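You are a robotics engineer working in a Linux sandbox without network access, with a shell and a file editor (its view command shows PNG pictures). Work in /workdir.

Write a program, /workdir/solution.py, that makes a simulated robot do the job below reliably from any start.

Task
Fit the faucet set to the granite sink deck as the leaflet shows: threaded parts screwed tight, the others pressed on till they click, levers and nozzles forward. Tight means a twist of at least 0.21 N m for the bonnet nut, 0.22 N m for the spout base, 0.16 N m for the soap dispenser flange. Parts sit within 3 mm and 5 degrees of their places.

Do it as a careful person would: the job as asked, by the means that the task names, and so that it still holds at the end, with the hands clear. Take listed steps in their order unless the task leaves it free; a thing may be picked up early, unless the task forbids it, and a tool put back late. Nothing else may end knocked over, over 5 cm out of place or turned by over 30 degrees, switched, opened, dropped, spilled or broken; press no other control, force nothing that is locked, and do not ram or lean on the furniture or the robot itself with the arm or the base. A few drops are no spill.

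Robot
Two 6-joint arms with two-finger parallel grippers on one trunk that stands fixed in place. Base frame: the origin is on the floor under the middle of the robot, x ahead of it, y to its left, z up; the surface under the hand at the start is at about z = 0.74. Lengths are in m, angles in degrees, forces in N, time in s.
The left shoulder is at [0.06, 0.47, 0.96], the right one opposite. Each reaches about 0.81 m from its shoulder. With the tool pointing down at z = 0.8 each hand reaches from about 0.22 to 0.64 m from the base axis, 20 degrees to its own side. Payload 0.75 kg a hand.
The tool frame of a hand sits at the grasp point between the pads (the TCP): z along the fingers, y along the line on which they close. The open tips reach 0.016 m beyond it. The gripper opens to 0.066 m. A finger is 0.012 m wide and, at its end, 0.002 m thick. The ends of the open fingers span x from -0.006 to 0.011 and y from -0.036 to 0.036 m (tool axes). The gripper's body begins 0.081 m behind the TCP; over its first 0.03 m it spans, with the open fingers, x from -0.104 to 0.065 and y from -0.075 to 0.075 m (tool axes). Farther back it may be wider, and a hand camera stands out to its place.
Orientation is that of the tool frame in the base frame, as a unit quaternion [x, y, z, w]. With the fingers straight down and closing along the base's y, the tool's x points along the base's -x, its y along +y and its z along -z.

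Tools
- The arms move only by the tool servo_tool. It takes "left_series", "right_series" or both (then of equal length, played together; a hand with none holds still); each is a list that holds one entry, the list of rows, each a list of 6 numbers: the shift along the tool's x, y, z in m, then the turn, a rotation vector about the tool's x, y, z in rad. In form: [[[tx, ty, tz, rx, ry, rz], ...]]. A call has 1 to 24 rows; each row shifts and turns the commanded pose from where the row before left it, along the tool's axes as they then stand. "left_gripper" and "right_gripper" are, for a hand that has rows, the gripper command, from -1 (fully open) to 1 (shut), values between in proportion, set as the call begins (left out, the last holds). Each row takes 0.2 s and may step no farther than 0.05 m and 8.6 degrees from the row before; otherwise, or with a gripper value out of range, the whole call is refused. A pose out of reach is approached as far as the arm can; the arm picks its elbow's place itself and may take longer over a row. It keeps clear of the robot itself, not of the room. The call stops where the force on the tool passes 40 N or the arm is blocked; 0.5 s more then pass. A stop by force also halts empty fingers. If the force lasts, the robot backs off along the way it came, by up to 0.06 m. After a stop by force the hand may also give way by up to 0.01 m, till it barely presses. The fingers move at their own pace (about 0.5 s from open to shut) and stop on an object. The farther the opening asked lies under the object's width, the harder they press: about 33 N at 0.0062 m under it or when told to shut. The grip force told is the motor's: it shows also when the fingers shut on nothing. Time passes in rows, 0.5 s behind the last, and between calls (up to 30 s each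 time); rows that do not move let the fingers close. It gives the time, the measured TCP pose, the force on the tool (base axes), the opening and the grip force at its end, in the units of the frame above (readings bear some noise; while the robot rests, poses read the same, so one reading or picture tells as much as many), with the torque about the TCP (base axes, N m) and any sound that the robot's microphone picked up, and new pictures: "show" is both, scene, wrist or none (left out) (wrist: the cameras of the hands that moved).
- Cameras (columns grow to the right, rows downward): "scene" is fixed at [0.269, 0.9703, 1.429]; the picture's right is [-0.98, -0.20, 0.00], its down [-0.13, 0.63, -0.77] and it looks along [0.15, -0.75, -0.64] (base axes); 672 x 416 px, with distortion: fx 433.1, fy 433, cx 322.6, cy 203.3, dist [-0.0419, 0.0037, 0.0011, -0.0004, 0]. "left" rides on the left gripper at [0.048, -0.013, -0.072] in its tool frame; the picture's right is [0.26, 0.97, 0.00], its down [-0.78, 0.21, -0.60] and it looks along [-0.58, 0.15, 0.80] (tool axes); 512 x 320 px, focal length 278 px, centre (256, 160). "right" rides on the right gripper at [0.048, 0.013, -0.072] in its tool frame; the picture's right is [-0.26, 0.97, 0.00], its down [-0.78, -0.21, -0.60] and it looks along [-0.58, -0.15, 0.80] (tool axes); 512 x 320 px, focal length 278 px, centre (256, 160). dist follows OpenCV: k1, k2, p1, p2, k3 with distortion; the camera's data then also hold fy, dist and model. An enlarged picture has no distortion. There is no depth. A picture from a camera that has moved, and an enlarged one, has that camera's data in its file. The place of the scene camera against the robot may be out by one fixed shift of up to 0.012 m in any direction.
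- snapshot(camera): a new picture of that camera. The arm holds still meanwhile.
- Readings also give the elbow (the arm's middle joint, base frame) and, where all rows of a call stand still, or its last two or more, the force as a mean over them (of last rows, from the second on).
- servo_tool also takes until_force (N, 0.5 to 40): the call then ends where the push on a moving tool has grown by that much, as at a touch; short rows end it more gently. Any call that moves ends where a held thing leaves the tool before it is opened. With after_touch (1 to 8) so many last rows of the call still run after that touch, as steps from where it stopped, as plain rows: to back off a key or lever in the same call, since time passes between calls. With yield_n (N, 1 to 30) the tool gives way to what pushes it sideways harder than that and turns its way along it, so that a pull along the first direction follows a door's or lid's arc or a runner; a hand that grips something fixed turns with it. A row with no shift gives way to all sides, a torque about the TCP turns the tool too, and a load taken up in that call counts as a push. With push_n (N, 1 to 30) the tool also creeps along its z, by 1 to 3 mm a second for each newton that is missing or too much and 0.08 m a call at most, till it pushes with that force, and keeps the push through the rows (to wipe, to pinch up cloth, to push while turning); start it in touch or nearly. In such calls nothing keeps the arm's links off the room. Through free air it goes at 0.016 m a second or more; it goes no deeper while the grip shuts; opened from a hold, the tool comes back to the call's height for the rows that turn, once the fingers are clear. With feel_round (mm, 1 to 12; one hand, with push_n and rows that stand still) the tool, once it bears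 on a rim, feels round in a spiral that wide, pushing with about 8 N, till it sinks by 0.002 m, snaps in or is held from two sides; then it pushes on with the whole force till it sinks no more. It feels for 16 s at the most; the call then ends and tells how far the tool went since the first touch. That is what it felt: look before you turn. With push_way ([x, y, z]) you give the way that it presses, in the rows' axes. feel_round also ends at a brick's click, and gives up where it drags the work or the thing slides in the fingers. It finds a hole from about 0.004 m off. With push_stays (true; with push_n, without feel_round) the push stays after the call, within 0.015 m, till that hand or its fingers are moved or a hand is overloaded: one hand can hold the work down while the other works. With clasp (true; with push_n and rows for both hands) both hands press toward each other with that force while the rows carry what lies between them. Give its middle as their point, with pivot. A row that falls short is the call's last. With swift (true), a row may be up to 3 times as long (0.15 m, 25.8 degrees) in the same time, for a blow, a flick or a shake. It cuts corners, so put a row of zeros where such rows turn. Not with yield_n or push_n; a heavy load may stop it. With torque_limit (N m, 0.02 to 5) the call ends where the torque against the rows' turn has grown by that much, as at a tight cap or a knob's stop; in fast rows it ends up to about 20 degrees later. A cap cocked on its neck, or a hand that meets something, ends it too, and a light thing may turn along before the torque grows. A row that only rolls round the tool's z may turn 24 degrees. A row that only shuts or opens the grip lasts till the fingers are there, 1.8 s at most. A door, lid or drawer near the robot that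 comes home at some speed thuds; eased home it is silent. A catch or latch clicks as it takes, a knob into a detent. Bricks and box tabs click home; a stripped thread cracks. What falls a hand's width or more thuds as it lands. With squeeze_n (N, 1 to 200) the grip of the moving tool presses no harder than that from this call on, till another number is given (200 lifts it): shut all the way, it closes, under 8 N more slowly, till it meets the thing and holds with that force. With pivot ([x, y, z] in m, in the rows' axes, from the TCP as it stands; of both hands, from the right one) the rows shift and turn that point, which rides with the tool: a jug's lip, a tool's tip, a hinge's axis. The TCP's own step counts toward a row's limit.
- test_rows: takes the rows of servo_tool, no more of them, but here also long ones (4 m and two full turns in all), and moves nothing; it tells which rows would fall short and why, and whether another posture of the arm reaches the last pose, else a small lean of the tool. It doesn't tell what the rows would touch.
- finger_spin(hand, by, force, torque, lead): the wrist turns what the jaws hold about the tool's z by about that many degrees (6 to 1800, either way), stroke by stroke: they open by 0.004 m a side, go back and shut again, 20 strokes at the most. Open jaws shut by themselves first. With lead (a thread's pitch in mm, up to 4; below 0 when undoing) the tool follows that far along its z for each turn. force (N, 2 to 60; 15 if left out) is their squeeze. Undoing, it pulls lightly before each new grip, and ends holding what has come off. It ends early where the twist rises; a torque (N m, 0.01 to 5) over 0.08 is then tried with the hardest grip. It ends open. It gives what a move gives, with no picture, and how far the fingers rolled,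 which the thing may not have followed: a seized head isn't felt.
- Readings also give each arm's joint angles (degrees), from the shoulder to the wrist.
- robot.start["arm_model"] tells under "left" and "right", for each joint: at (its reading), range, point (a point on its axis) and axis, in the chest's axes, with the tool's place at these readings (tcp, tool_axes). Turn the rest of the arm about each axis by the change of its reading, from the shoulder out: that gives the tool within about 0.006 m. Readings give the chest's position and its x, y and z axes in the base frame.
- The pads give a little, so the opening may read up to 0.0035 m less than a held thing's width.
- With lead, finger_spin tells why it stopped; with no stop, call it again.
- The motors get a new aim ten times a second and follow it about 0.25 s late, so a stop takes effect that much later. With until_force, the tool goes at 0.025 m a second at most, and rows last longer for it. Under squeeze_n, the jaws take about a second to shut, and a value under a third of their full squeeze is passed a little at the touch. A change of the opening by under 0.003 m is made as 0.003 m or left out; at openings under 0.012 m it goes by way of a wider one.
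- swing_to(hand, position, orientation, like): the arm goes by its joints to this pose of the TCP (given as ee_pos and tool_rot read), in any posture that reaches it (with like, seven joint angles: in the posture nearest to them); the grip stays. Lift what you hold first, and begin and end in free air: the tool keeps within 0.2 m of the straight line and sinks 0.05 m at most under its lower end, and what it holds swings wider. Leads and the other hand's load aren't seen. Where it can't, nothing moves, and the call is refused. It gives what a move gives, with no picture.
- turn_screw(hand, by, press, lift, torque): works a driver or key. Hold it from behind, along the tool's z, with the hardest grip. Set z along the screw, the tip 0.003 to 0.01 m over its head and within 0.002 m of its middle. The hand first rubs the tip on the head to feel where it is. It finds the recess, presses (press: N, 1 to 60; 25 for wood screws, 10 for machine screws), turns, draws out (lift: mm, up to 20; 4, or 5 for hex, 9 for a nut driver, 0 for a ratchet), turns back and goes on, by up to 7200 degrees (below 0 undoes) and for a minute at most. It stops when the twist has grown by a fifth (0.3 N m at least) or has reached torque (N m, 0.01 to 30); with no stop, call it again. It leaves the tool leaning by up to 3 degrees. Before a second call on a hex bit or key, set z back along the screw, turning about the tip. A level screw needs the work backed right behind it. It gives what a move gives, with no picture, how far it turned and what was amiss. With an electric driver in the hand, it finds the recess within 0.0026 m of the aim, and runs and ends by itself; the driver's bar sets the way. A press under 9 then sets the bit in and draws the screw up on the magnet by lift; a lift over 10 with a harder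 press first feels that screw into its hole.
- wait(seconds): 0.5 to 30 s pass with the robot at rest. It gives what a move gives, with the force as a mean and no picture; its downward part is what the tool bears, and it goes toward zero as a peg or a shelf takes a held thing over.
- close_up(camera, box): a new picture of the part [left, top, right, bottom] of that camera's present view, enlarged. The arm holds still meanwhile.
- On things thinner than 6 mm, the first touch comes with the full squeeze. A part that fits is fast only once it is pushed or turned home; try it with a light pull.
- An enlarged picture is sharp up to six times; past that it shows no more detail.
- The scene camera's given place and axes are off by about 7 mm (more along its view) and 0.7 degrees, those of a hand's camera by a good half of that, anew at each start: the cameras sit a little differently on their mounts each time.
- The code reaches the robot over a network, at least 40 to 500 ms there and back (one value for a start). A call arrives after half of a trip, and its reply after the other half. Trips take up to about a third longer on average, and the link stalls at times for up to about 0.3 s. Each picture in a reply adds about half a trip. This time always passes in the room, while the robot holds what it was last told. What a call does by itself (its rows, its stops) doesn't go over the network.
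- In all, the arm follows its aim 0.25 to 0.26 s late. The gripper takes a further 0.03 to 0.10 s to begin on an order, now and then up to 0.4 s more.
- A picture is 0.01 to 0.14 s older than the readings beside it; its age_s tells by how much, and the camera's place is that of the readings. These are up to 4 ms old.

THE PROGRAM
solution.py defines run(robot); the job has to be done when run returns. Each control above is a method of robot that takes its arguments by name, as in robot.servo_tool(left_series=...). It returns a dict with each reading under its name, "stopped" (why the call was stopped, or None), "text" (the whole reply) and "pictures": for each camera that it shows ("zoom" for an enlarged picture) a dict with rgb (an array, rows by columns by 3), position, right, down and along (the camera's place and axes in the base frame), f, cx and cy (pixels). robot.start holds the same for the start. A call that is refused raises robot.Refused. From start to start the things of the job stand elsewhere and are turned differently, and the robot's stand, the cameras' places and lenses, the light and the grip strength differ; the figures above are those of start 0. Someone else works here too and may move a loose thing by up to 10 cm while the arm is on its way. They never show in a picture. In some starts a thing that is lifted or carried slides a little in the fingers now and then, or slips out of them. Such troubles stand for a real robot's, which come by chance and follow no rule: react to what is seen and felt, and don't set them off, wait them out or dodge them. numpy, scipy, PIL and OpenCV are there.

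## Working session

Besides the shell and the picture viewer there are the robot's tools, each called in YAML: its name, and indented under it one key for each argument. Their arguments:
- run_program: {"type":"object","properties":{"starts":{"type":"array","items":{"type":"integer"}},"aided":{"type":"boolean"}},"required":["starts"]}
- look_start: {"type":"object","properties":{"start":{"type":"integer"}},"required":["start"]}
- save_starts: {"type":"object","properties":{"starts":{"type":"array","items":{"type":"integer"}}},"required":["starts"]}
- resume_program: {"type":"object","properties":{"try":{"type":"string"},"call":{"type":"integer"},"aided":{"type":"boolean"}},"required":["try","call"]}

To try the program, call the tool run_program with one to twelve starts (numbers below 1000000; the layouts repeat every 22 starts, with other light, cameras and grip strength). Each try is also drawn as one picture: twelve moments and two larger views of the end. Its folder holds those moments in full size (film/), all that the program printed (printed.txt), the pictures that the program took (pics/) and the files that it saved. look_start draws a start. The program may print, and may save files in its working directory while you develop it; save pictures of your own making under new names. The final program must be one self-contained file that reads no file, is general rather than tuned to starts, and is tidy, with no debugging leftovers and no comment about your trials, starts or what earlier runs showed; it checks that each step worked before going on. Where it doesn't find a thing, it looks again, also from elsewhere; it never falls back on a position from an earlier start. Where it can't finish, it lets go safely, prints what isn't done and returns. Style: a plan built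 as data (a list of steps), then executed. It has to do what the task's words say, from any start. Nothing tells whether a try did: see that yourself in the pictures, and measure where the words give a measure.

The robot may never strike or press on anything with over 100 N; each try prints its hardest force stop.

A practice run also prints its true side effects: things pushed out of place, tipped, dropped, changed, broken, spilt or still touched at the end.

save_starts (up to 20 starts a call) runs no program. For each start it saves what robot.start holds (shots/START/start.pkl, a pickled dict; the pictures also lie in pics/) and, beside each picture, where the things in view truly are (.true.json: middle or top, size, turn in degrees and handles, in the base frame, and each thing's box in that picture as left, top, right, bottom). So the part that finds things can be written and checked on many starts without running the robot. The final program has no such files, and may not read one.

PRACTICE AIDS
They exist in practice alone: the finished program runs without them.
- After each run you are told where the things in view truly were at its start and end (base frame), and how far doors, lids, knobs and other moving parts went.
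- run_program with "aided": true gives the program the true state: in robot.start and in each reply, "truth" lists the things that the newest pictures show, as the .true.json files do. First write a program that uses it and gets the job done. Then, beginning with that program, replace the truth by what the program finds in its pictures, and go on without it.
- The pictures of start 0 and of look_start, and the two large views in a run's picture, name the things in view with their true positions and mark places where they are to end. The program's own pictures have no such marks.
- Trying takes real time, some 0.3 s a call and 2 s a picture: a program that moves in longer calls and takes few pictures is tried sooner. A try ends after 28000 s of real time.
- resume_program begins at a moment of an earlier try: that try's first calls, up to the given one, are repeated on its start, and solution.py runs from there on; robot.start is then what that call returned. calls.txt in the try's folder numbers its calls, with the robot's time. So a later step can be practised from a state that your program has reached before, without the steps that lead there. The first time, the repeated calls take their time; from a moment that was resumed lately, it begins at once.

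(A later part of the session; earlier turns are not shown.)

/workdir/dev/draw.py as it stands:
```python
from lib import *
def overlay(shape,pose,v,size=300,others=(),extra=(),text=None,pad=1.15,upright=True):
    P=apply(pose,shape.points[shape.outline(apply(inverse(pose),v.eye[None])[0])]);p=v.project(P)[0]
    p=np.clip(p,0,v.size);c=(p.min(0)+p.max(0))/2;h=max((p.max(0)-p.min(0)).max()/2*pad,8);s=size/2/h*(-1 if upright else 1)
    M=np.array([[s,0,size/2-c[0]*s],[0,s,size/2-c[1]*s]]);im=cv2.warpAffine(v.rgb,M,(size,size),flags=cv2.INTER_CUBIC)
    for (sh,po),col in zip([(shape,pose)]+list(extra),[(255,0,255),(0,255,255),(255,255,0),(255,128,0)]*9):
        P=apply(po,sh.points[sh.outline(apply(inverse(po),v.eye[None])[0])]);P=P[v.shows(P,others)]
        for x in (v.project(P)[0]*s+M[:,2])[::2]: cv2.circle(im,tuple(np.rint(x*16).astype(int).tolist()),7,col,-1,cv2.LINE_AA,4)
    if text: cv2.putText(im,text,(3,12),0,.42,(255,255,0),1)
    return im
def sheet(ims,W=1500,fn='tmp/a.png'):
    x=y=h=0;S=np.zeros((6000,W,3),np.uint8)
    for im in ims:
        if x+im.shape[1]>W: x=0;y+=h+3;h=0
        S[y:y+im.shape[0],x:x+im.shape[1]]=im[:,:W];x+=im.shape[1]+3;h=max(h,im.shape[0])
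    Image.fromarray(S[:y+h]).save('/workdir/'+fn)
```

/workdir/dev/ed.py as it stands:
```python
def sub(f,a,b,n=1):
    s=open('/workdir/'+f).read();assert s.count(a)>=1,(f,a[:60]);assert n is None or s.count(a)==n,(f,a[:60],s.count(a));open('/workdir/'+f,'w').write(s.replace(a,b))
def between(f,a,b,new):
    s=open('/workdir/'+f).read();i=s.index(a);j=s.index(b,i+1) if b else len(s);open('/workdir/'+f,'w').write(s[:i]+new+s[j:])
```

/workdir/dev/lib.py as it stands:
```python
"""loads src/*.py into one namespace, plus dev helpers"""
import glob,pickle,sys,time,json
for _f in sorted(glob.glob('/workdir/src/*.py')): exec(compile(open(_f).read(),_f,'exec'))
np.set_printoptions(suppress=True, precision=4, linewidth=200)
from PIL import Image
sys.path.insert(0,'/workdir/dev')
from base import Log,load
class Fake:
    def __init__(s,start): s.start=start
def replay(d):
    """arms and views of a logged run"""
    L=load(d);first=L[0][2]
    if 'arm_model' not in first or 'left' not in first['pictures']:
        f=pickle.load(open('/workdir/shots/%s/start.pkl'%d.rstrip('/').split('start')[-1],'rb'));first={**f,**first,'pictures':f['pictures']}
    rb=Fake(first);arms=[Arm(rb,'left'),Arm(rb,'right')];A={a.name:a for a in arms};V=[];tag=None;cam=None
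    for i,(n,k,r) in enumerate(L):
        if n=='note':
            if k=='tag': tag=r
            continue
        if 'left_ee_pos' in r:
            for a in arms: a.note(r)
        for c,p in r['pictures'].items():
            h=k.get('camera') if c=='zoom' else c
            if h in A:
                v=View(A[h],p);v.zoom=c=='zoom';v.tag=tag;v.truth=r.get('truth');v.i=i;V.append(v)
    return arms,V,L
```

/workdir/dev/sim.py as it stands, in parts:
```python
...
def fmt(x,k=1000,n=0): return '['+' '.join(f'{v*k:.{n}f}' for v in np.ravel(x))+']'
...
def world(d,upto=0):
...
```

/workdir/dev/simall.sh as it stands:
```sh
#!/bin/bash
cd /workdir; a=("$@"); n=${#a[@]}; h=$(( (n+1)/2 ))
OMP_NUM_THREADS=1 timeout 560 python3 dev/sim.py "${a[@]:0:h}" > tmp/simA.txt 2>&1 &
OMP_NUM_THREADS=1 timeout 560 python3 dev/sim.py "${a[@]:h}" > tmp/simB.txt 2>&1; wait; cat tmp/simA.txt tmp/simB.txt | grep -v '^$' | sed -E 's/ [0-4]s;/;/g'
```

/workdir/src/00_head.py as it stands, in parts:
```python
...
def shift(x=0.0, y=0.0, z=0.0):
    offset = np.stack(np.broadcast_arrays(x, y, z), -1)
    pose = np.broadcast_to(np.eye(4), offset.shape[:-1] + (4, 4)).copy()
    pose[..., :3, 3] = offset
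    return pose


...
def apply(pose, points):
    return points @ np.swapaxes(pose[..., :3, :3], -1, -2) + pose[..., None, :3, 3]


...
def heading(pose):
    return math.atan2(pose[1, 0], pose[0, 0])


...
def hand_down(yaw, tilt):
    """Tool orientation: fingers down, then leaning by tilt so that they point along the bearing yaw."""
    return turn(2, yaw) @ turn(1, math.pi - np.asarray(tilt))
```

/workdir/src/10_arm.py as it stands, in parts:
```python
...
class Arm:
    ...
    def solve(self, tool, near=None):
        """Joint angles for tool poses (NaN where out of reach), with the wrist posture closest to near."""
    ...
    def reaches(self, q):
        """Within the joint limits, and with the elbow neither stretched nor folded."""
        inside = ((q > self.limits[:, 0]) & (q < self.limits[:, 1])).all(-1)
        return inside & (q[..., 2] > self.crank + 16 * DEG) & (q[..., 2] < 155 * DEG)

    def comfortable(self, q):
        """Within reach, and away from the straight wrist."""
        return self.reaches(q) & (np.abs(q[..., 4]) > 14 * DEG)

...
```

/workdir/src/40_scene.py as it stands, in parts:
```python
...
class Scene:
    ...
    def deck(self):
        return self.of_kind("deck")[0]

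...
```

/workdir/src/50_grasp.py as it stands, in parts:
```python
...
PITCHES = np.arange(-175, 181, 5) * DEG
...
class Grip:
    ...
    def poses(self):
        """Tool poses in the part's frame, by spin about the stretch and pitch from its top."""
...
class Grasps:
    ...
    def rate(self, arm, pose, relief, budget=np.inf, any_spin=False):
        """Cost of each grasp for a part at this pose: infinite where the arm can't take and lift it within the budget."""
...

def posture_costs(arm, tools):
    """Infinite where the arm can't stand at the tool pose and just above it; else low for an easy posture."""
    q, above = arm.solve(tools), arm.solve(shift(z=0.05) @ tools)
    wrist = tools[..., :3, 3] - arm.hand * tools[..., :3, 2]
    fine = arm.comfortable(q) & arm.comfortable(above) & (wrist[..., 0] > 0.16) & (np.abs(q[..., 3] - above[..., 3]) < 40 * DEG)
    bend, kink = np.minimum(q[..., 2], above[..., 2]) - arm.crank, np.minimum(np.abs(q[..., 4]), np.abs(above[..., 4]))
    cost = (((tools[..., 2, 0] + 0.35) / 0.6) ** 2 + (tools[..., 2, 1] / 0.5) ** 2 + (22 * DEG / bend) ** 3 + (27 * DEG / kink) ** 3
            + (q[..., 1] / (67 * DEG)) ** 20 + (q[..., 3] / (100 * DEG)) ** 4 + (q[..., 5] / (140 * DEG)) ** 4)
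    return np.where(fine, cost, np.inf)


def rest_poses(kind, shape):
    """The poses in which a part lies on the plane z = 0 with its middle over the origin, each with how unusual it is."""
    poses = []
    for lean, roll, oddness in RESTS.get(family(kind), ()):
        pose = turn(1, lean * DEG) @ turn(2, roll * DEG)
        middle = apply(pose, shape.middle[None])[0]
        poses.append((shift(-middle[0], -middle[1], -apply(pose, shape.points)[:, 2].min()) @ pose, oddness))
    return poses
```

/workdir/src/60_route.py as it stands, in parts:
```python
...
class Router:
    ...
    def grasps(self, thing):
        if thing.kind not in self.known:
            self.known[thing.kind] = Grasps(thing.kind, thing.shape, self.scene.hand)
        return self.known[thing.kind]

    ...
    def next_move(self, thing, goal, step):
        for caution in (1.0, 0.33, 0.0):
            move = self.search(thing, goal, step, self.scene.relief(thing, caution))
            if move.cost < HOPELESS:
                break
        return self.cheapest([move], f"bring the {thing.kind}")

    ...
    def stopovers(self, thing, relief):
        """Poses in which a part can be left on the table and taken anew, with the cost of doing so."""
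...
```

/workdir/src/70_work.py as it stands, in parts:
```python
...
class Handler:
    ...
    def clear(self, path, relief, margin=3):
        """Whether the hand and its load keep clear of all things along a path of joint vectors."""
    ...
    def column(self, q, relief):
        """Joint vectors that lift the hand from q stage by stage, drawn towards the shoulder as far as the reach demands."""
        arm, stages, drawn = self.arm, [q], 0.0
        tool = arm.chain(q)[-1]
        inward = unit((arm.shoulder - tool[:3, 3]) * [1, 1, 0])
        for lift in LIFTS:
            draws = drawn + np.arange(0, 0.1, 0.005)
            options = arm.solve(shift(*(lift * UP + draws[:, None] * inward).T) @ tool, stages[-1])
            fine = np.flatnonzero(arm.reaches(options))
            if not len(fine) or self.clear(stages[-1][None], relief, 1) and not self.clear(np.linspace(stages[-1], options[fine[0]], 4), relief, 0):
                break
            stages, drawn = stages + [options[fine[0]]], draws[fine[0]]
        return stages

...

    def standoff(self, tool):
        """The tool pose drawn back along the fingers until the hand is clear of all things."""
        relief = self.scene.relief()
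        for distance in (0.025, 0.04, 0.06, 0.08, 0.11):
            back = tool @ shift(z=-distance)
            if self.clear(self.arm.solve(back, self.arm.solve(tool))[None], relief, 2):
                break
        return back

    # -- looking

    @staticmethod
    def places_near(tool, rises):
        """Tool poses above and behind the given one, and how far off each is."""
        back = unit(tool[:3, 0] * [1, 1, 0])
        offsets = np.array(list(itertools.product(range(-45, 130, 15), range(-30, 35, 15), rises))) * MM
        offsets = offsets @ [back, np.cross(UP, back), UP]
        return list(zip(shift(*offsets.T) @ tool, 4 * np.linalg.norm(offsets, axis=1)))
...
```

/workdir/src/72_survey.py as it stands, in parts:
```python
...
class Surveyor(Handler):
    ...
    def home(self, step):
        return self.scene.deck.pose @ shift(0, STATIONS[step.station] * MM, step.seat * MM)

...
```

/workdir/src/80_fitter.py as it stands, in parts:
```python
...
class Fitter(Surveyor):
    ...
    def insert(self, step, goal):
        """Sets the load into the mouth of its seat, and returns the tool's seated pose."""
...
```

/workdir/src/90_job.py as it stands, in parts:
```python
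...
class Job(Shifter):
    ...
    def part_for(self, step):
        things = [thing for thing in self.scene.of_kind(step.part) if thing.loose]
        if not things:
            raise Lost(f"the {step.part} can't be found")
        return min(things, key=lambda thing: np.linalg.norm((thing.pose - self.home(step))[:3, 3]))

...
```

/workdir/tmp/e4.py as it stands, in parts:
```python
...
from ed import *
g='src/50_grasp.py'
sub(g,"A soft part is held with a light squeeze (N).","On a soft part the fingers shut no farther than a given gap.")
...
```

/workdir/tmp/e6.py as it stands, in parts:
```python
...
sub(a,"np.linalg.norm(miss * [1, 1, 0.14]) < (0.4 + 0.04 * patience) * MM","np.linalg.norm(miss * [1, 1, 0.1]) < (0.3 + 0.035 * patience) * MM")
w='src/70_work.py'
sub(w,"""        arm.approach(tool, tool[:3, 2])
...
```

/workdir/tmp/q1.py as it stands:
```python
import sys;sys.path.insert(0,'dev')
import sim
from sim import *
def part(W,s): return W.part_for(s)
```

```bash
cd /workdir; cat dev/full.py; cat tmp/q6.py; cat tmp/q3.py; cat tmp/s5.py; cat tmp/simC.txt | cut -c1-900
```

```text
"""whole job with logging"""
from harness import *
import traceback,resource
def note(*a):
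    say(*a);print(*a,file=H.steps,flush=True)
def now(): return f'#{H.base+H.robot.n}'
class J(Job):
    def find_all(s,views,steps,points=None):
        t=time.process_time();H.quiet=True;r=super().find_all(views,steps,points);H.quiet=False
        note('FIND',now(),len(views),'missing',r,round(time.process_time()-t),'s');s.V=views
        if points is not None: pickle.dump(([a.errors for a in s.arms],points,s.arm.reply.get('truth')),open('cal.pkl','wb'))
        return r
    stored=False
    def survey(s,steps):
        if s.stored: s.stored=False;return
        old=[(t.kind,t.middle) for t in s.scene.things];super().survey(steps)
        if not old: save_scene(s)
        for th in s.scene.things:
            d=[np.linalg.norm(m-th.middle) for k,m in old if k==th.kind]
            if old and (not d or min(d)>.004):
                note('  MOVED',th.kind,fmt(th.middle,n=0),'by',round(min(d or [9])*1e3),'lean',round(angle_between(th.pose[:3,2],UP)/DEG))
                o=s.scene.around(th.middle,th);b=best_views(s.V,apply(th.pose,th.shape.points),o,1)
                if b: tile(overlay(th.shape,th.pose,b[0],size=160,others=o,text=f'{now()} found {th.kind}'))
    def fit(s,step):
        i=PLAN.index(step);snap(s,f'{i}_{H.base+H.robot.n}');note(f'STEP {i} {step.part} {now()} t{s.arm.reply["time_s"]:.0f}')
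        try: super().fit(step)
        except Exception as e:
            note('  TROUBLE',now(),repr(e),'<',' '.join(f.name for f in traceback.extract_tb(e.__traceback__)[1:]))
            try: scene_zoom(s.arm.pose[:3,3],.12,'trouble');wide(s.arm.view(),'trouble')
            except Exception as e2: say('nopic',e2)
            raise
    def free_hand(s):
        try: super().free_hand()
        except Exception as e: note('  FREE TROUBLE',now(),repr(e),'<',' '.join(f.name for f in traceback.extract_tb(e.__traceback__)[1:]));raise
    def grab(s,thing,move):
        T=thing.pose@move.grasp
        note(f'  grab {now()} {move.arm.name[0]} cost {move.cost:.0f} grip {thing.kind} {move.grip.low}/{move.grip.depth} tilt {math.degrees(math.acos(-T[2,2])):.0f} at {fmt(thing.middle,n=0)}'+('' if move.final else f' > {fmt(move.pose[:2,3],n=0)}'))
        super().grab(thing,move)
    def enter(s,step,seat):
        n=H.robot.n;r=super().enter(step,seat);note(f'  enter {now()} calls {H.robot.n-n}','MISS' if r is None else fmt((r-seat)[:2,3]));return r
    def let_go(s):
        if s.load.kind=='gasket':
            P=s.arm.pose@s.hold;note(f'  drop {now()} lean {angle_between(P[:3,2],UP)/DEG:.1f} at',fmt((P-s.home(PLAN[0]))[:3,3]),'gap',s.arm.gap)
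        super().let_go()
    def measure_hold(s):
        super().measure_hold()
        if s.load.kind=='gasket':
            P=s.arm.pose@s.hold;say(f'   ring lean {angle_between(P[:3,2],UP)/DEG:.1f} at',fmt((P-s.home(PLAN[0]))[:3,3]),'hold',fmt(s.hold[:3,3]),'gap',s.arm.gap,s.arm.reply[s.arm.name+'_grip_force'])
    def sight_load(s,p):
        h=s.arm.pose@s.hold;super().sight_load(p);note('  sighted',now(),fmt((s.arm.pose@s.hold-h)[:3,3]),'hold',fmt(s.hold[:3,3]))
    def face(s,goal):
        r=super().face(goal)
        if abs(heading(r))>0: note(f'  face {now()} {heading(r)/DEG:.1f}')
        return r
    def drag(s,side,pose):
        d=s.scene.deck.pose;r=super().drag(side,pose);note(f'  DRAG {now()} {side} {fmt((pose-d)[:2,3])} {heading(inverse(d)@pose)/DEG:.1f} {r}');return r
    def screw(s,step,seat):
        n=H.robot.n;r=super().screw(step,seat);note(f'  screw {now()} calls {H.robot.n-n} twist {r:.2f}');return r
    def fasten(s,step,seat):
        r=super().fasten(step,seat)
        if not r: note('  NOT FAST',now())
        return r
    def fasten_again(s,step,thing):
        c=sum(a.clicks for a in s.arms);r=super().fasten_again(step,thing);note('  again',now(),r,'clicks',sum(a.clicks for a in s.arms)-c);return r
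    def check(s,step,thing):
        r=super().check(step,thing);P=thing.middle
        T=sorted([t for t in s.arm.reply.get('truth') or [] if family(step.part).split()[-1] in t['name'] and 'deck' not in t['name']],key=lambda t:np.linalg.norm(P-t['centre']))[:1]
        note(f'  check {now()} h {r[0]*1e3:.1f} turn {r[1]/DEG:.1f} lean {angle_between(thing.pose[:3,2],UP)/DEG:.0f}',*[f"| true foot {t['foot_top_z'][0]*1e3-808-step.seat:.0f} tilt {t['tilt']}" for t in T]);return r
def begin(robot):
    H.steps=open('steps.txt','w');return start(robot)
def whole(w):
    names(w)
    try: w.carry_out();w.withdraw();note('LEFT',[s.part for s in w.to_do],now(),'t',round(w.arm.reply['time_s']),'cpu',round(time.process_time()),'real',round(time.time()-H.t0),'MB',resource.getrusage(0).ru_maxrss>>10)
    except Exception: note('CRASH',traceback.format_exc()[-330:])
    finally: flush()
def which(robot):
    for n in range(22):
        try:
            if np.allclose(pickle.load(open(f'/workdir/shots/{n}/start.pkl','rb'))['left_ee_pos'],robot.start['left_ee_pos'],atol=2e-4): return n
        except FileNotFoundError: pass
def quick(robot,cls,plan=PLAN):
    """a job that starts from the stored survey of this start"""
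    n=which(robot);d=sorted(glob.glob(f'/workdir/runs/03[12]_start{n}'))[-1];w=cls(begin(robot),plan);w.number=n;w.stored=True;names(w)
    for a,e in zip(w.arms,pickle.load(open(d+'/cal.pkl','rb'))[0]):
        w.scene.table=TABLE+HEADROOM-.02;w.arm=a;w.park()
    for a,e in zip(w.arms,pickle.load(open(d+'/cal.pkl','rb'))[0]):
        a.errors=e;a.sample.locate();a.swing(a.q)
    w.scene.table,T=pickle.load(open(d+'/things.pkl','rb'))
    for k,p,l in T: w.scene.add(k,p,l)
    if not w.scene.of_kind('rails'): w.scene.add('rails',w.scene.of_kind('tray')[0].pose,True)
    w.scene.area=np.vstack([apply(t.pose,t.shape.sparse)[:,:2] for t in w.scene.things if t.kind!='sprayer'])
    return w
import sys;sys.path.insert(0,'/workdir/dev')
from sim import *
import sim
def hits(W,q,margin,without=None):
    a=W.arm;P=W.scene.hand.points(a.gap);Q=apply(a.chain(q)[-1],P);r={}
    for o in W.scene.things:
        if o is without: continue
        R=Relief(W.scene.table,[o],1);t=R.touches(Q,margin)
        if t.any(): r[o.kind]=(int(t.sum()),fmt(P[t][0]))
    return r,'low',round((Q[:,2].min()-W.scene.table)*1e3)
for n,k in ((11,13),(12,3)):
    W=world(n,k);s=PLAN[k];t=W.part_for(s);m=W.router.next_move(t,W.home(s),s);W.use(m.arm);a=W.arm
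    T=t.pose@m.grasp;print(n,t.kind,fmt(t.middle),a.name,m.cost,m.grip.low,'tool z',fmt(T[:3,2],1,2),'q',fmt(a.solve(T),1/DEG));a.set_gap(m.grip.gap)
    for d in (0,.025,.04,.06,.08,.11):
        q=a.solve(T@shift(z=-d));print('  ',d,fmt(q,1/DEG),hits(W,q,2) if np.isfinite(q).all() else '')
    q=a.solve(W.standoff(T));print('  column',len(W.column(q,W.scene.relief())))
from q1 import *
def why(W,t,top=8,pose=None):
    g=W.router.grasps(t);hand=W.scene.hand;pose=t.pose if pose is None else pose
    rels={o:Relief(W.scene.table,[o],0) for o in W.scene.things if o is not t and np.linalg.norm(o.middle-pose[:3,3])<.35+o.shape.radius}
    for a in W.arms:
        tools=pose@g.poses;c=g.costs+posture_costs(a,tools);c[-tools[...,2,2]<math.cos(g.grips[0].steepest*DEG)]=np.inf;out=[]
        for i in np.argwhere(np.isfinite(c)):
            i=tuple(i);P=apply(tools[i],hand.points(g.grips[i[0]].gap));hit={}
            for o,r in rels.items():
                d=r.maps[(hand.margins,*r.cells(P))]-P[:,2]
                if d.max()>0: k=d.argmax();hit[o.kind]=(int((d>0).sum()),fmt(hand.points(g.grips[i[0]].gap)[k]))
            low=(P[:,2].min()-W.scene.table)*1e3
            out.append((sum(v[0] for v in hit.values())+max(-3-low,0)*3,i[0],round(SPINS[i[1]]/DEG),round(PITCHES[i[2]]/DEG),round(c[i],1),fmt(tools[i][:3,2],1,2),round(low),hit))
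        print(a.name,len(out))
        for o in sorted(out,key=lambda x:x[0])[:top]: print('  ',*o)
if __name__=='__main__':
    W=world(int(sys.argv[1]),int(sys.argv[2]));s=PLAN[int(sys.argv[2])];t=part(W,s);a=W.arms[0];print(t.kind,fmt(t.pose[:3,3]),"deck",fmt(W.scene.deck.pose[:3,3]),"leaflet",fmt(W.scene.of_kind("leaflet")[0].pose[:3,3]),"goal",fmt(W.home(s)[:3,3]));why(W,t,3);print("at goal");why(W,t,2,W.home(s))
import sys;sys.path.insert(0,'dev')
from lib import *
from draw import overlay,sheet
d=sys.argv[1]
arms,V,L=replay('runs/'+d);err,pts,tr=pickle.load(open(f'runs/{d}/cal.pkl','rb'))
w=Job(Fake(L[0][2]) if 0 else type('R',(),dict(start=arms[0].robot.start,Refused=KeyError))(),PLAN)
for a,b,e in zip(arms,w.arms,err): a.errors=e;b.errors=e
V=[v for v in V[2:] if not v.zoom]
for v in V: v.locate()
del L
table,T=pickle.load(open(f'runs/{d}/things.pkl','rb'));w.scene.table=table
import lib
log=[];_c=lib.confirm
def c(shape,pose,*a,**k):
    r=_c(shape,pose,*a,**k);log.append(([n for n,s in w.scene.shapes.items() if s is shape],r));return r
lib.confirm=c
print(len(V),w.find_all(V,PLAN,pts))
for kind in sys.argv[2:]:
    print(kind,[(round(m,2),(p[:2,3]*1e3).round().tolist(),round(angle_between(p[:3,2],UP)/DEG)) for m,p in sorted([r for k,r in log if k==[kind]],key=lambda r:-r[0])[:5]])
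ims=[]
for t in w.scene.things:
    if t.loose and family(t.kind) in GRIPS and family(t.kind) not in SLOTS:
        o=w.scene.around(t.middle,t);b=best_views(V,apply(t.pose,t.shape.points),o,1);ims.append(overlay(t.shape,t.pose,b[0],size=180,others=o,text=t.kind,pad=1.5))
sheet(ims,W=1300)

== 2 red cartridge: r4> l0 2s; spout base: l1 (str90) 1s; nut: r1 (str85) 1s; cold lever: r2 (top30) 4s; blue button: r1 (top30) 1s; red button: r4> l1 3s; cap: [air gap body]l0 (DRAG -1 [-24 -2] 9 True) l2 3s; cover: [cap]l1 (DRAG -1 [24 2] 0 True) l1 3s; pump: r5 (vis0.4) 7s; sprayer: l14> r10 r1 56s; spout: l3 (GLIDE) 6s; 502 calls 107 s

== 3 gasket: r8> l4 4s; blue cartridge: r4> l0 2s; red cartridge: r4> l0 2s; blue button: r4> l1 2s; red button: r4> l1 3s; cover: l4 (vis0.3) 1s; flange: r2 (str85) 1s; pump: r5 (vis0.0) 10s; pump head: l5> r1 (top30) 4s; sprayer: l13> l10 l14 l14 r8 l7 l3 39s; 570 calls 90 s

== 4 gasket: r8> l4 4s; blue cartridge: r3> l0 2s; red cartridge: r3> l0 2s; blue button: r4> l1 2s; red button: r4> l1 3s; cap: [holder]l3> [cover]l4> [soap stud]r1 (DRAG 1 [-34 3] -12 True) [soap stud]r1 (DRAG 1 [-14 3] -17 True) l3 7s; cover: [soap stud]r1 (DRAG 1 [47 -7] -0 True) l4 (vis0.5) 4s; flange: r2 (str95) 1s; pump: r4 (vis0.4) (look0.6) 2s; pump head: l4 (top25) 4s; sprayer: l13 l16 r8 l8 l3 27s; spout: l5 (GLIDE) 7s; 588 calls 79 s

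== 5 cap: [air gap body]l1 (DRAG -1 [-34 -3] 12 True) l2 3s; cover: r7> l4 8s; pump: r4 (vis0.0) (look0.6) 2s; pump head: [holder]r0 (DRAG 1 [-14 -2] 7 True) l10> r1 10s; sprayer: [cover]l1 (DRAG -1 [34 0] -5 True) l13> r10 r0 38s; 522 calls 89 s

== 6 red cartridge: r4> l0 2s; nut: [cold lever]r3> [pump head]l4> [cap]l3> [hot lever]l4> [soap stud]r1 (DRAG 1 [-43 6] -16 True) [cover]r4> [air gap body]l0 (DRAG -1 [-24 5] -7 True) r17> l1 22s; escutcheon: r5> l1 3s; cover: r9> l5 7s; pump head: [holder]r0 (DRAG 1 [43 1] 8 True) [cover]l1 (DRAG -1 [23 2] -0 True) r1 5s; sprayer: l14> r10 r1 39s; 607 calls 103 s

== 7 spout base: r4 (str35) 1s; nut: l2 (str85) 1s; cold lever: r1 (top25) 3s; hot lever: l2 (top30) 4s; blue button: r1 (top25) 1s; red button: r4 (top30) 1s; pump: r6 12s; sprayer: l15> r11 r1 42s; spout: l7 (vis0.0) 10s; 466 calls 92 s

== 8 red cartridge: r3> l0 5s; nut: l2 (str75) 1s; cold lever: r2 (top30) 4s; blue button: r2 (top30) 1s; red button: r4> l1 2s; cover: r8> l5 10s; pump: r8> r4 (vis0.4) (look0.6) 9s; pump head: <fit mount next_move cheapest> !!!! there is no way to bring the pump head 4s; sprayer: l17> r10 r1 35s; 484 calls 94 s

== 9 gasket: r8> l4 5s; red cartridge: r4> l1 2s; spout base: l1 (str95) 1s; nut: r6 (str45) 1s; cold lever: l3 (top40) 3s; blue button: r3 (top40) 1s; red button: r4> l1 2s; cap: r4> l1 3s; cover: r7> l1 14s; holder: r2 (top30) 2s; pump: r8> r4 (vis0.0) (look0.6) 8s; sprayer: l13> r10 r17 r15 r13 r10 r9 r6 36s; spout: l8 (GLIDE) 7s; 580 calls 99 s

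== 10 gasket: r8> l4 4s; red cartridge: r3> l0 2s; nut: l2 (str75) 1s; cold lever: r4> l1 (top30) 4s; blue button: r3 (top30) 1s; red button: r4> l1 2s; holder: r2 (top30) 2s; pump: r12> r4 (vis0.4) (look0.6) 11s; pump head: l4> r1 5s; sprayer: l14> r10 r4 34s; spout: l3 (GLIDE) 6s; 538 calls 89 s

== 11 gasket: r8> l4 4s; blue cartridge: r4> l0 2s; red cartridge: r4> l1 2s; blue button: r4> l1 2s; cover: l5 <fit mount grab grab travel> !!!! no free way 4s; pump: r5 (vis0.0) 2s; pump head: l5> l1 12s; sprayer: l13 r8 l1 24s; 493 calls 81 s

== 12 spout base: l5 <fit mount grab grab travel> !!!! no free way 1s; nut: [cap]l3> [holder]l3> [hot lever]l4> [pump head]l3> [escutcheon]r3> [air gap body]l0 (DRAG -1 [-53 -9] 19 True) [soap stud]r1 (DRAG 1 [-13 -4] 14 True) r5 (str80) 16s; pump: r9> r4 (vis0.4) (look0.6) 10s; pump head: [cover]l1 (DRAG -1 [53 4] -5 True) l4> r1 4s; sprayer: l13> r11 r0 38s; spout: l7 (vis0.0) 9s; 552 calls 102 s

== 13 gasket: r8> l4 3s; blue cartridge: r5> l2 2s; red cartridge: r4> l1 2s; spout base: l1 (str85) 1s; nut: r7> l4 (str65) 4s; cold lever: l3 (top35) 3s; blue button: r5 (top35) 1s; red button: r4> l1 2s; cap: [pump head]l4> [air gap body]l0 (DRAG -1 [-34 -4] 12 True) l4 6s; cover: [cap]l1 (DRAG -1 [33 4] 0 True) l7 <fit mount grab grab travel> !!!! out of reach 7s; flange: r1 (str80) 1s; holder: r14> r2 (top40) 7s; pump: r4 (look0.6) 1s; pump head: l4> r1 (top30) 3s; sprayer: l14> r10 r17 r6 r6 29s; spout: l5 (GLIDE) 7s; 569 calls 86 s

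== 14 red cartridge: r4> l0 2s; nut: l1 (str90) 1s; cold lever: r4> l1 (top25) 4s; blue button: r2 (top30) 1s; red button: r4> l1 3s; cover: l5 (vis0.3) 5s; pump head: l4> r1 4s; sprayer: l14> r10 r1 38s; 516 calls 83 s

== 15 red cartridge: r4> l0 2s; nut: l2 (str85) 1s; cold lever: l2 (top30) 3s; blue button: r2 (top30) 1s; red button: r4> l1 2s; cover: l5 (vis0.2) 6s; pump: r10> r4 (vis0.0) 9s; pump head: l5> r1 5s; sprayer: l13> r10 r2 47s; 510 calls 101 s

== 16 pump: r4 (vis0.4) 2s; sprayer: l17> r10 r1 36s; 476 calls 78 s

== 17 red cartridge: r3> l1 3s; red button: r4> l1 3s; cover: l7> l4 12s; pump: r4 (vis0.0) (look0.6) 2s; pump head: l4> r1 5s; sprayer: l21> r10 r1 29s; 510 calls 84 s

== 19 red cartridge: r4> l1 2s; spout base: l4 (vis0.4) (str35) 1s; nut: r2 (str95) 1s; nut: l2 (str85) 1s; cold lever: r1 (top25) 4s; hot lever: l1 (top25) 4s; blue button: r2 (top25) 1s; red button: r5> l1 (top30) 2s; cover: l7 14s; sprayer: l14> r11 r1 49s; spout: l7 (vis0.0) 7s; 486 calls 104 s
```

```bash
cd /workdir; OMP_NUM_THREADS=1 python3 tmp/q6.py 2>&1 | cut -c1-260; cat dev/ed.py; cat dev/harness.py | head -120
```

```text
11 cover [320 220 760] left 4.968462520809925 27 tool z [0.67 -0.22 -0.71] q [-61 23 147 -50 -39 -4]
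   0 [-61 23 147 -50 -39 -4] ({'cover': (98, '[-2 28 16]')}, 'low', 7)
   0.025 [-64 18 151 -56 -38 -1] ({'deck': (23, '[44 -16 -92]'), 'air gap body': (23, '[44 -16 -92]'), 'hot valve': (23, '[44 -16 -92]'), 'spout stud': (23, '[44 -16 -92]'), 'cold valve': (23, '[44 -16 -92]'), 'sprayer hole': (23, '[44 -16 -92]'), 'soap stud':
   0.04 [-66 15 152 -60 -37 2] ({'deck': (54, '[33 -16 -92]'), 'air gap body': (54, '[33 -16 -92]'), 'hot valve': (54, '[33 -16 -92]'), 'spout stud': (54, '[33 -16 -92]'), 'cold valve': (54, '[33 -16 -92]'), 'sprayer hole': (54, '[33 -16 -92]'), 'soap stud': (
   0.06 [-69 10 154 114 37 -174] ({'deck': (59, '[33 0 -78]'), 'air gap body': (59, '[33 0 -78]'), 'hot valve': (59, '[33 0 -78]'), 'spout stud': (59, '[33 0 -78]'), 'cold valve': (59, '[33 0 -78]'), 'sprayer hole': (59, '[33 0 -78]'), 'soap stud': (59, '[33 0
   0.08 [-72 5 156 106 37 -168] ({'deck': (27, '[58 -24 -75]'), 'air gap body': (27, '[58 -24 -75]'), 'hot valve': (27, '[58 -24 -75]'), 'spout stud': (27, '[58 -24 -75]'), 'cold valve': (27, '[58 -24 -75]'), 'sprayer hole': (27, '[58 -24 -75]'), 'soap stud': 
   0.11 [-78 -3 158 93 38 -158] ({}, 'low', 85)
  column 1
12 spout base [316 269 759] left 4.869100328970787 14 tool z [0.32 -0.70 -0.64] q [-17 27 151 49 -49 -2]
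   0 [-17 27 151 49 -49 -2] ({'spout base': (77, '[8 26 16]')}, 'low', 15)
   0.025 [-12 22 154 55 -48 -4] ({'spout base': (2, '[-2 26 16]')}, 'low', 31)
   0.04 [-9 19 156 59 -47 -6] ({}, 'low', 40)
   0.06 [-5 14 158 -114 47 171] ({}, 'low', 53)
   0.08 [-1 10 160 -106 46 167] ({}, 'low', 66)
   0.11 [7 2 161 -93 47 158] ({}, 'low', 85)
  column 1
def sub(f,a,b,n=1):
    s=open('/workdir/'+f).read();assert s.count(a)>=1,(f,a[:60]);assert n is None or s.count(a)==n,(f,a[:60],s.count(a));open('/workdir/'+f,'w').write(s.replace(a,b))
def between(f,a,b,new):
    s=open('/workdir/'+f).read();i=s.index(a);j=s.index(b,i+1) if b else len(s);open('/workdir/'+f,'w').write(s[:i]+new+s[j:])
"""dev wrappers: log of calls, overlays of fits, state snapshots"""
import lib
from lib import *
from draw import overlay,sheet
import os
class H:
    out=None;tiles=[];robot=None;t0=time.time();nsheet=0
def say(*a):
    print(*a,file=H.out,flush=True)
def fmt(x,k=1000,n=1): return '['+' '.join(f'{v*k:.{n}f}' for v in np.ravel(x))+']'
def start(robot):
    H.out=open('out.txt','w');H.robot=Log(robot);H.tiles=[];H.nsheet=0;return H.robot
def flush():
    if H.tiles:
        x=y=h=0;W=1500;S=np.zeros((4000,W,3),np.uint8)
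        for im in H.tiles:
            if x+im.shape[1]>W: x=0;y+=h+3;h=0
            S[y:y+im.shape[0],x:x+im.shape[1]]=im[:,:W];x+=im.shape[1]+3;h=max(h,im.shape[0])
        Image.fromarray(S[:y+h]).save(f'sheet{H.nsheet:02d}.jpg',quality=88);H.nsheet+=1;H.tiles=[]
def tile(im,text=None):
    im=np.ascontiguousarray(im).copy()
    if text: cv2.putText(im,text,(3,12),0,.42,(255,255,0),1)
    H.tiles.append(im)
    if sum(t.shape[0]*t.shape[1] for t in H.tiles)>1500*900: flush()
NAMES={}
_locate=lib.locate
def locate_(shape,pose,views,spread,frame=None,others=(),**k):
    p,s=_locate(shape,pose,views,spread,frame,others,**k)
    if H.out and not getattr(H,'quiet',False):
        n=NAMES.get(id(shape),'deck+');c=shape.middle if frame is None or n!='deck+' else frame[:3,3];m=apply(p,c[None])[0]-apply(pose,c[None])[0]
        say(f'   fit {n} {spread[0]} score {s:.2f} moved {fmt(m)} turned {fmt(Rotation.from_matrix((p@inverse(pose))[:3,:3]).as_rotvec(),1/DEG)} -> {fmt(p[:3,3])}')
        if (spread[0]==3.5 and spread[1]<1 or spread[0]==1) and s<getattr(H,'last',0)+.06: return p,s
        H.last=s
        try: tile(overlay(shape,p,views[-1],size=240,others=others,text=f'{H.base+H.robot.n} {n} {s:.2f}'))
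        except Exception as e: say('overlay',e)
    return p,s
lib.locate=locate_;locate=locate_
_call=Arm.call
def call_(self,rows,**o):
    goal=self.target;r=_call(self,rows,**o);e=to_step(inverse(goal)@self.pose)
    extra=[l for l in r['text'].split('\n') if not l.startswith(('left_','right_','time_s','chest','left joints allow','right joints allow','stops so far'))]
    say(f'{H.base+H.robot.n} t{r["time_s"]:.0f} {self.name[0]} n{len(rows)} {({k:(np.round(v,2).tolist() if k in("push_way","pivot") else v) for k,v in o.items() if k!="show"} or "")} at {fmt(self.pose[:3,3])} err {fmt(self.pose[:3,3]-goal[:3,3])} {fmt(goal[:3,:3]@e[3:],1/DEG)} F{fmt(self.force,1,0)} T{fmt(self.torque,1,2)} gap {self.gap*1e3:.1f}'+(f' push {self.push:.0f}' if self.push else ''),' | '.join(x for x in extra if x.strip())[:300])
    return r
Arm.call=call_
def names(w):
    for k,s in w.scene.shapes.items(): NAMES[id(s)]=k
def scene_zoom(P,size=.08,text=''):
    c=H.robot.start['pictures']['scene'];d=np.array(P)-c['position'];z=d@c['along'];u=c['cx']+c['f']*(d@c['right'])/z;v=c['cy']+c['f']*(d@c['down'])/z;h=max(size*c['f']/z/2,30)
    r=H.robot.close_up(camera='scene',box=[int(u-1.6*h),int(v-h),int(u+1.6*h),int(v+h)]);im=r['pictures']['zoom']['rgb']
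    tile(cv2.resize(im,None,fx=240/im.shape[0],fy=240/im.shape[0],interpolation=cv2.INTER_AREA),f'{H.robot.n} {text}')
def wide(v,text=''):
    tile(cv2.resize(v.rgb[::-1,::-1],(384,240),interpolation=cv2.INTER_AREA),f'{H.robot.n} {text}')
def resumed(robot,number):
    """fills in what robot.start lacks after a resume"""
    first=pickle.load(open(f'/workdir/shots/{number}/start.pkl','rb'))
    H.first=first;robot.start={**first,**robot.start,'pictures':first['pictures']}
def snap(w,tag):
    th=w.scene.things
    S=dict(call=H.base+H.robot.n,things=[(t.kind,t.pose,t.loose) for t in th],arm=w.arm and w.arm.name,load=w.load and th.index(w.load),hold=w.hold,grip=w.grip and w.grip.__dict__,
           scene={k:v for k,v in w.scene.__dict__.items() if k not in('shapes','hand','things','unseen')},deck=(getattr(w,'deck_place',None),getattr(w,'returns_left',6)),arms=[{k:getattr(a,k) for k in('errors','goal','way','trim','push','aim','aim_known','grip')} for a in w.arms])
    pickle.dump(S,open(f'snap_{tag}.pkl','wb'));say('SNAP',tag,S['call'])
H.base=0
def restore(robot,cls,fn,plan=PLAN):
    S=pickle.load(open('/workdir/runs/'+fn,'rb'));w=cls(robot,plan);names(w);w.scene.__dict__.update(S['scene']);H.base=S['call']
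    for k,p,l in S['things']: w.scene.add(k,p,l)
    if not w.scene.of_kind('rails'): w.scene.add('rails',w.scene.of_kind('tray')[0].pose,True)
    w.deck_place,w.returns_left=S.get('deck',(None,6))
    for a,d in zip(w.arms,S['arms']):
        a.__dict__.update(d);a.sample=Arm(Fake(H.first),a.name).sample;a.sample.arm=a
        if a.name==S['arm']: w.arm=a
    if S['load'] is not None: w.load=w.scene.things[S['load']];w.hold=S['hold'];w.grip=Grip(**{k:v for k,v in S['grip'].items() if k!='place'})
    return w
def side_look(w,P,size=.04,dist=.16,tilts=(62,55,48),text='',yaws=(0,-15,15,-30,30,-45,45,-60,60),px=400):
    a=w.arm;P=np.array(P);rel=w.scene.relief(w.load)
    for tilt in tilts:
      for yaw in yaws:
        for dd in(dist,dist*1.3,dist*1.7):
          R=hand_down(yaw*DEG,tilt*DEG);d=R[:3,:3]@unit(np.array([-.25,.1*a.side,.95]))
          T=shift(*(P-d*dd-R[:3,:3]@[.048,-.013*a.side,-.072]))@R;q=a.solve(T)
          if a.comfortable(q) and w.clear(q[None],rel):
            try: w.travel(T,show='wrist')
            except Failed: continue
            v=a.view().enlarged(P+size/2*np.vstack([np.eye(3),-np.eye(3)]));H.robot.note('tag',('side',text,P))
            tile(cv2.resize(v.rgb[::-1,::-1],None,fx=px/v.rgb.shape[0],fy=px/v.rgb.shape[0]),f'{H.robot.n} {text}');return v
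    say('no side look',text)

def truth(w,name):
    return [(t['centre'],t['foot_top_z'],t['yaw'],t['tilt']) for t in w.arm.reply.get('truth',[]) if name in t['name']]
def save_scene(w,V=None):
    pickle.dump((w.scene.table,[(t.kind,t.pose,t.loose) for t in w.scene.things]),open('things.pkl','wb'))
    pickle.dump([a.errors for a in w.arms],open('errors.pkl','wb'))
```

```bash
cd /workdir; cat > tmp/e7.py <<'EOF'
import sys;sys.path.insert(0,'/workdir/dev')
from ed import *
between('src/50_grasp.py','def posture_costs','def rest_poses','''def posture_costs(arm, tools):
    """Infinite where the arm can't stand at the tool pose, just above it and just behind it; else low for an easy posture."""
    behind = tools @ shift(z=-0.035)
    q, above = arm.solve(tools), arm.solve(shift(z=0.05) @ tools)
    back, camera = arm.solve(behind, q), (behind @ [0.058, 0, -0.08, 1])[..., [0, 2]]
    fine = (arm.comfortable(q) & arm.comfortable(above) & arm.reaches(back) & (np.abs(q[..., 3] - above[..., 3]) < 40 * DEG)
            & (tools[..., 0, 3] - arm.hand * tools[..., 0, 2] > 0.16) & (camera > np.add(BODY, 0.018)).any(-1))
    bend, kink = np.minimum(q[..., 2], above[..., 2]) - arm.crank, np.minimum(np.abs(q[..., 4]), np.abs(above[..., 4]))
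    cost = (((tools[..., 2, 0] + 0.35) / 0.6) ** 2 + (tools[..., 2, 1] / 0.5) ** 2 + (22 * DEG / bend) ** 3 + (27 * DEG / kink) ** 3
            + (q[..., 1] / (67 * DEG)) ** 20 + (back[..., 2] / (152 * DEG)) ** 30 + (q[..., 3] / (100 * DEG)) ** 4 + (q[..., 5] / (140 * DEG)) ** 4)
    return np.where(fine, cost, np.inf)


''')
between('src/70_work.py','    def standoff','    # -- looking','''    def standoff(self, tool):
        """The tool pose drawn back along the fingers until the hand is clear of all things, as far as the arm can."""
        arm, relief = self.arm, self.scene.relief()
        backs = tool @ shift(z=-np.array([0.025, 0.035, 0.05, 0.065, 0.08, 0.11]))
        for margin, (back, q) in itertools.product((2, 1, 0), zip(backs, arm.solve(backs, arm.solve(tool)))):
            if arm.reaches(q) and self.clear(q[None], relief, margin):
                return back
        return backs[1]

''')
sub('src/70_work.py','''drawn towards the shoulder as far as the reach demands."""''','''drawn towards the shoulder or away as far as the reach demands."""''')
sub('src/70_work.py','''            draws = drawn + np.arange(0, 0.1, 0.005)
''','''            draws = drawn + np.array(sorted(np.arange(-0.06, 0.1, 0.005), key=abs))
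''')
EOF
python3 tmp/e7.py; dev/simall.sh 11 12 13 1 8 | cut -c1-1000
```

```text
== 11 blue cartridge: r4> l0; red cartridge: r4> l1; blue button: r4> l1; cover: l8> l4 9s; pump: r5 (vis0.0); pump head: l5> l1 10s; sprayer: l13> l10 r8 l1 44s; 533 calls 108 s
== 12 spout base: l5> r1; nut: [cap]l3> [holder]l3> [hot lever]l4> [pump head]l3> [escutcheon]r3> [air gap body]l0 (DRAG -1 [-53 -9] 19 True) [soap stud]r1 (DRAG 1 [-13 -4] 14 True) r5 (str80) 16s; pump: r9> r4 (vis0.4) (look0.6) 11s; pump head: [cover]l1 (DRAG -1 [53 4] -5 True) l4> r1; sprayer: l13> r11 r0 45s; spout: l7 (vis0.0) 11s; 586 calls 116 s
== 13 gasket: r15> l8 5s; blue cartridge: r5> l2; red cartridge: r4> l1; spout base: l1 (str85); nut: r7> l4 (str65); cold lever: l3 (top35); blue button: r5 (top35); red button: r4> l1; cap: [pump head]l4> [air gap body]l0 (DRAG -1 [-34 -4] 12 True) l4 7s; cover: [cap]l1 (DRAG -1 [33 4] 0 True) l7 10s; flange: r1 (str80); holder: r14> r2 (top40) 9s; pump: r4 (look0.6); pump head: l4> r1 (top30); sprayer: l14> r10 r17 r6 r6 34s; spout: l5 (GLIDE) 9s; 594 calls 105 s
== 1 gasket: r15> l8 6s; blue cartridge: r4> l1; red cartridge: r4> l1; spout base: r4> l1; nut: l3 (str70); escutcheon: r4> l1; cold lever: l2 (top35); blue button: r5> l2 (top35); red button: r4> l1; flange: r2 (str85); holder: r3 (top40); pump: r13> r4 (vis0.4) 11s; pump head: l5> r1 (top30) 6s; sprayer: l15> r11 <fit finish straighten next_turn cheapest> !!!! there is no way to turn the sprayer 33s; spout: l11 (vis0.0) 8s; 565 calls 100 s
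== 8 red cartridge: r3> l0; nut: l2 (str75); cold lever: r2 (top30); blue button: r2 (top30); red button: r4> l1; cover: r8> l5 13s; pump: r8> r4 (vis0.4) (look0.6) 10s; pump head: <fit mount next_move cheapest> !!!! there is no way to bring the pump head 6s; sprayer: l17> r10 r1 39s; 492 calls 104 s
```

```bash
cd /workdir; grep -n "behind = tools" src/50_grasp.py; grep -n "backs\[1\]" src/70_work.py; cat > tmp/q7.py <<'EOF'
import sys;sys.path.insert(0,'/workdir/dev')
from sim import *
n,k=int(sys.argv[1]),int(sys.argv[2])
W=world(n,k);s=PLAN[k];t=W.part_for(s);goal=shift(z=s.entry*s.ring*MM)@W.home(s)
print(t.kind,fmt(t.middle),'goal',fmt(goal[:3,3]))
g=W.router.grasps(t);rel=W.scene.relief(t)
for a in W.arms:
    for name,pose in (('take',t.pose),('fit',goal)):
        c=g.rate(a,pose,rel,any_spin=name=='fit' and not g.keyed)
        if np.isfinite(c).any():
            i=np.unravel_index(c.argmin(),c.shape);T=pose@g.poses[i]
            print(a.name,name,round(c.min(),1),i,'z',fmt(T[:3,2],1,2),'q',fmt(a.solve(T),1/DEG),'posture',posture_costs(a,T[None]).round(1),'pitches',[round(p/DEG) for p in PITCHES[np.isfinite(c).any((0,1))]])
m=W.router.next_move(t,goal,s);print(m.arm.name,m.cost,m.final,fmt(m.pose[:3,3]),m.grip)
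EOF
OMP_NUM_THREADS=1 python3 tmp/q7.py 1 0 | cut -c1-330; OMP_NUM_THREADS=1 python3 tmp/q7.py 8 17 | cut -c1-330
```

```text
143:    behind = tools @ shift(z=-0.035)
94:        return backs[1]
gasket [436 -257 782] goal [621 152 826]
left fit 0.4 (np.int64(0), np.int64(30), np.int64(40)) z [0.36 -0.22 -0.91] q [-29 51 55 -1 49 2] posture [0.4] pitches [-60, -55, -50, -45, -40, -35, -30, -25, -20, 20, 25, 30, 35, 40, 45, 50, 55, 60]
right take 0.4 (np.int64(0), np.int64(67), np.int64(37)) z [0.16 -0.07 -0.98] q [33 29 105 -13 42 68] posture [0.4] pitches [-55, -50, -45, -40, -35, -30, -25, -20, -15, -10, -5, 0, 5, 10, 15, 20, 25, 30, 35, 40, 45, 50, 55, 60]
right 14.720970009316867 False [366 16 734] Grip(low=-2, high=5, width=52, opening=66, sides=0, cost=1.5, shut=47, depth=9.0, steepest=62.0, firm=True)
pump head [663 95 748] goal [555 -148 846]
right fit 0.2 (np.int64(0), np.int64(37), np.int64(39)) z [0.34 0.03 -0.94] q [37 42 65 -12 56 37] posture [0.2] pitches [-60, -55, -50, -45, -40, -35, -30, -25, -20, -15, -10, -5, 5, 10, 15, 20, 25, 30, 35, 40, 45, 50, 55, 60]Traceback (most recent call last):
  File "/workdir/tmp/q7.py", line 13, in <module>
    m=W.router.next_move(t,goal,s);print(m.arm.name,m.cost,m.final,fmt(m.pose[:3,3]),m.grip)
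  File "/workdir/src/60_route.py", line 74, in next_move
    return self.cheapest([move], f"bring the {thing.kind}")
           ~~~~~~~~~~~~~^^^^^^^^^^^^^^^^^^^^^^^^^^^^^^^^^^^
  File "/workdir/src/60_route.py", line 66, in cheapest
    raise Failed(f"there is no way to {what}")
lib.Failed: there is no way to bring the pump head
```

```bash
cd /workdir; cat > tmp/q8.py <<'EOF'
import sys;sys.path.insert(0,'/workdir/dev')
from sim import *
import lib
W=world(1,0);s=PLAN[0];t=W.part_for(s);goal=shift(z=s.entry*s.ring*MM)@W.home(s)
g=W.router.grasps(t);rel=W.scene.relief(t)
print('table',W.scene.table)
for pose,d in list(W.router.stopovers(t,rel))[:8]:
    out=[]
    for a in W.arms:
        c=g.rate(a,pose,rel,any_spin=True)
        p=posture_costs(a,pose@g.poses)
        out.append((a.name,c.min((1,2)).round(1),p.min().round(1)))
    print(fmt(pose[:3,3]),*out)
EOF
OMP_NUM_THREADS=1 python3 tmp/q8.py | cut -c1-330; OMP_NUM_THREADS=1 python3 tmp/q3.py 8 17 | cut -c1-300
```

```text
table 0.7335384043730573
[492 -2 734] ('left', array([inf, inf, 4.5]), np.float64(0.5)) ('right', array([inf, inf, 4.5]), np.float64(0.5))
[438 40 734] ('left', array([inf, inf, 4.3]), np.float64(0.3)) ('right', array([inf, inf, 4.5]), np.float64(0.5))
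[366 16 734] ('left', array([inf, inf, 4.3]), np.float64(0.3)) ('right', array([inf, inf, 4.3]), np.float64(0.3))
[492 -50 734] ('left', array([inf, inf, 5.1]), np.float64(1.1)) ('right', array([inf, inf, 4.3]), np.float64(0.3))
[522 34 734] ('left', array([inf, inf, 4.5]), np.float64(0.5)) ('right', array([inf, inf, 5.5]), np.float64(1.3))
[510 -92 734] ('left', array([inf, inf, 9.1]), np.float64(4.0)) ('right', array([inf, inf, 4.3]), np.float64(0.3))
[456 -80 734] ('left', array([inf, inf, 5.3]), np.float64(1.1)) ('right', array([inf, inf, 4.3]), np.float64(0.3))
[444 148 734] ('left', array([inf, inf, 4.4]), np.float64(0.4)) ('right', array([inf, inf, inf]), np.float64(12.3))
pump head [654 75 737] deck [553 51 806] leaflet [744 63 738] goal [555 -148 846]
left 0
right 0
at goal
left 0
right 489
   0 0 0 -60 5.3 [0.87 0.00 -0.50] 68 {}
   0 0 0 -55 4.8 [0.82 0.00 -0.57] 81 {}
```

```bash
cd /workdir; cat > tmp/q9.py <<'EOF'
import sys;sys.path.insert(0,'/workdir/dev')
from sim import *
W=world(8,17);s=PLAN[17];t=W.part_for(s);a=W.arms[0]
print(a.upper,a.fore,a.hand,a.crank/DEG,np.degrees(a.limits).round(0).tolist(),a.shoulder)
print(fmt(t.pose[:3,3]),heading(t.pose)/DEG,t.pose[2,2],fmt(t.shape.low),fmt(t.shape.high))
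for o in W.scene.things:
    if o.loose: print(o.kind,fmt(o.middle),end='; ')
print('deck',heading(W.scene.deck.pose)/DEG)
for P in (t.pose[:3,3]+[0,0,.012],apply(t.pose,np.array([[.04,0,.014]]))[0]):
  b=math.atan2(*(P-a.shoulder)[1::-1]);print(fmt(P))
  for tilt in (40,45,50,55,60,65,70):
    T=shift(*P)@hand_down(b,tilt*DEG)@shift(-.003,0,-.012);q=a.solve(T);print('  ',tilt,fmt(q,1/DEG),'low',round((apply(T,W.scene.hand.body)[:,2].min()-W.scene.table)*1e3))
EOF
OMP_NUM_THREADS=1 python3 tmp/q9.py | cut -c1-500; ls shots/8/pics; grep -n "pump head" src/15_shapes.py
```

```text
0.305878358175272 0.2999938332699524 0.19981463910334496 11.229351180331015 [[-170.0, 170.0], [-103.0, 68.0], [7.0, 173.0], [-170.0, 170.0], [-100.0, 121.0], [-170.0, 170.0]] [0.0599 0.4701 0.96  ]
[654 75 737] 64.93254913331883 0.9999999957363637 [-11 -11 0] [55 11 22]
leaflet [823 63 865]; tray [500 -278 758]; stand [513 375 755]; spout [542 381 844]; pump head [663 95 748]; sprayer [666 381 749]; rails [500 -278 781]; deck -179.71126888123672
[654 75 749]
   40 [-34 67 44 -0 29 0] low 37
   45 [-34 65 52 -0 19 -0] low 29
   50 [-34 63 57 0 9 -0] low 21
   55 [-34 63 62 -0 0 -0] low 12
   60 [-34 63 65 0 -8 0] low 2
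   65 [-34 64 67 0 -16 0] low -8
   70 [-34 65 68 0 -24 0] low -17
[671 112 751]
   40 [-30 65 47 0 27 -0] low 39
   45 [-30 63 54 0 17 -0] low 31
   50 [-30 62 60 0 8 -0] low 23
   55 [-30 62 64 -0 -1 0] low 14
   60 [-30 62 67 -0 -9 0] low 4
   65 [-30 63 69 0 -17 0] low -6
   70 [-30 64 70 0 -24 0] low -15
000_left.json
000_left.png
000_left.true.json
000_right.json
000_right.png
000_right.true.json
000_scene.json
000_scene.png
000_scene.true.json
192:        "pump head": Shape(lathe("chrome", (0, 12), (4, 12), (4, 0), (11.5, 0), (11.5, 20), (9.8, 21.7), (0, 22.5)),
```

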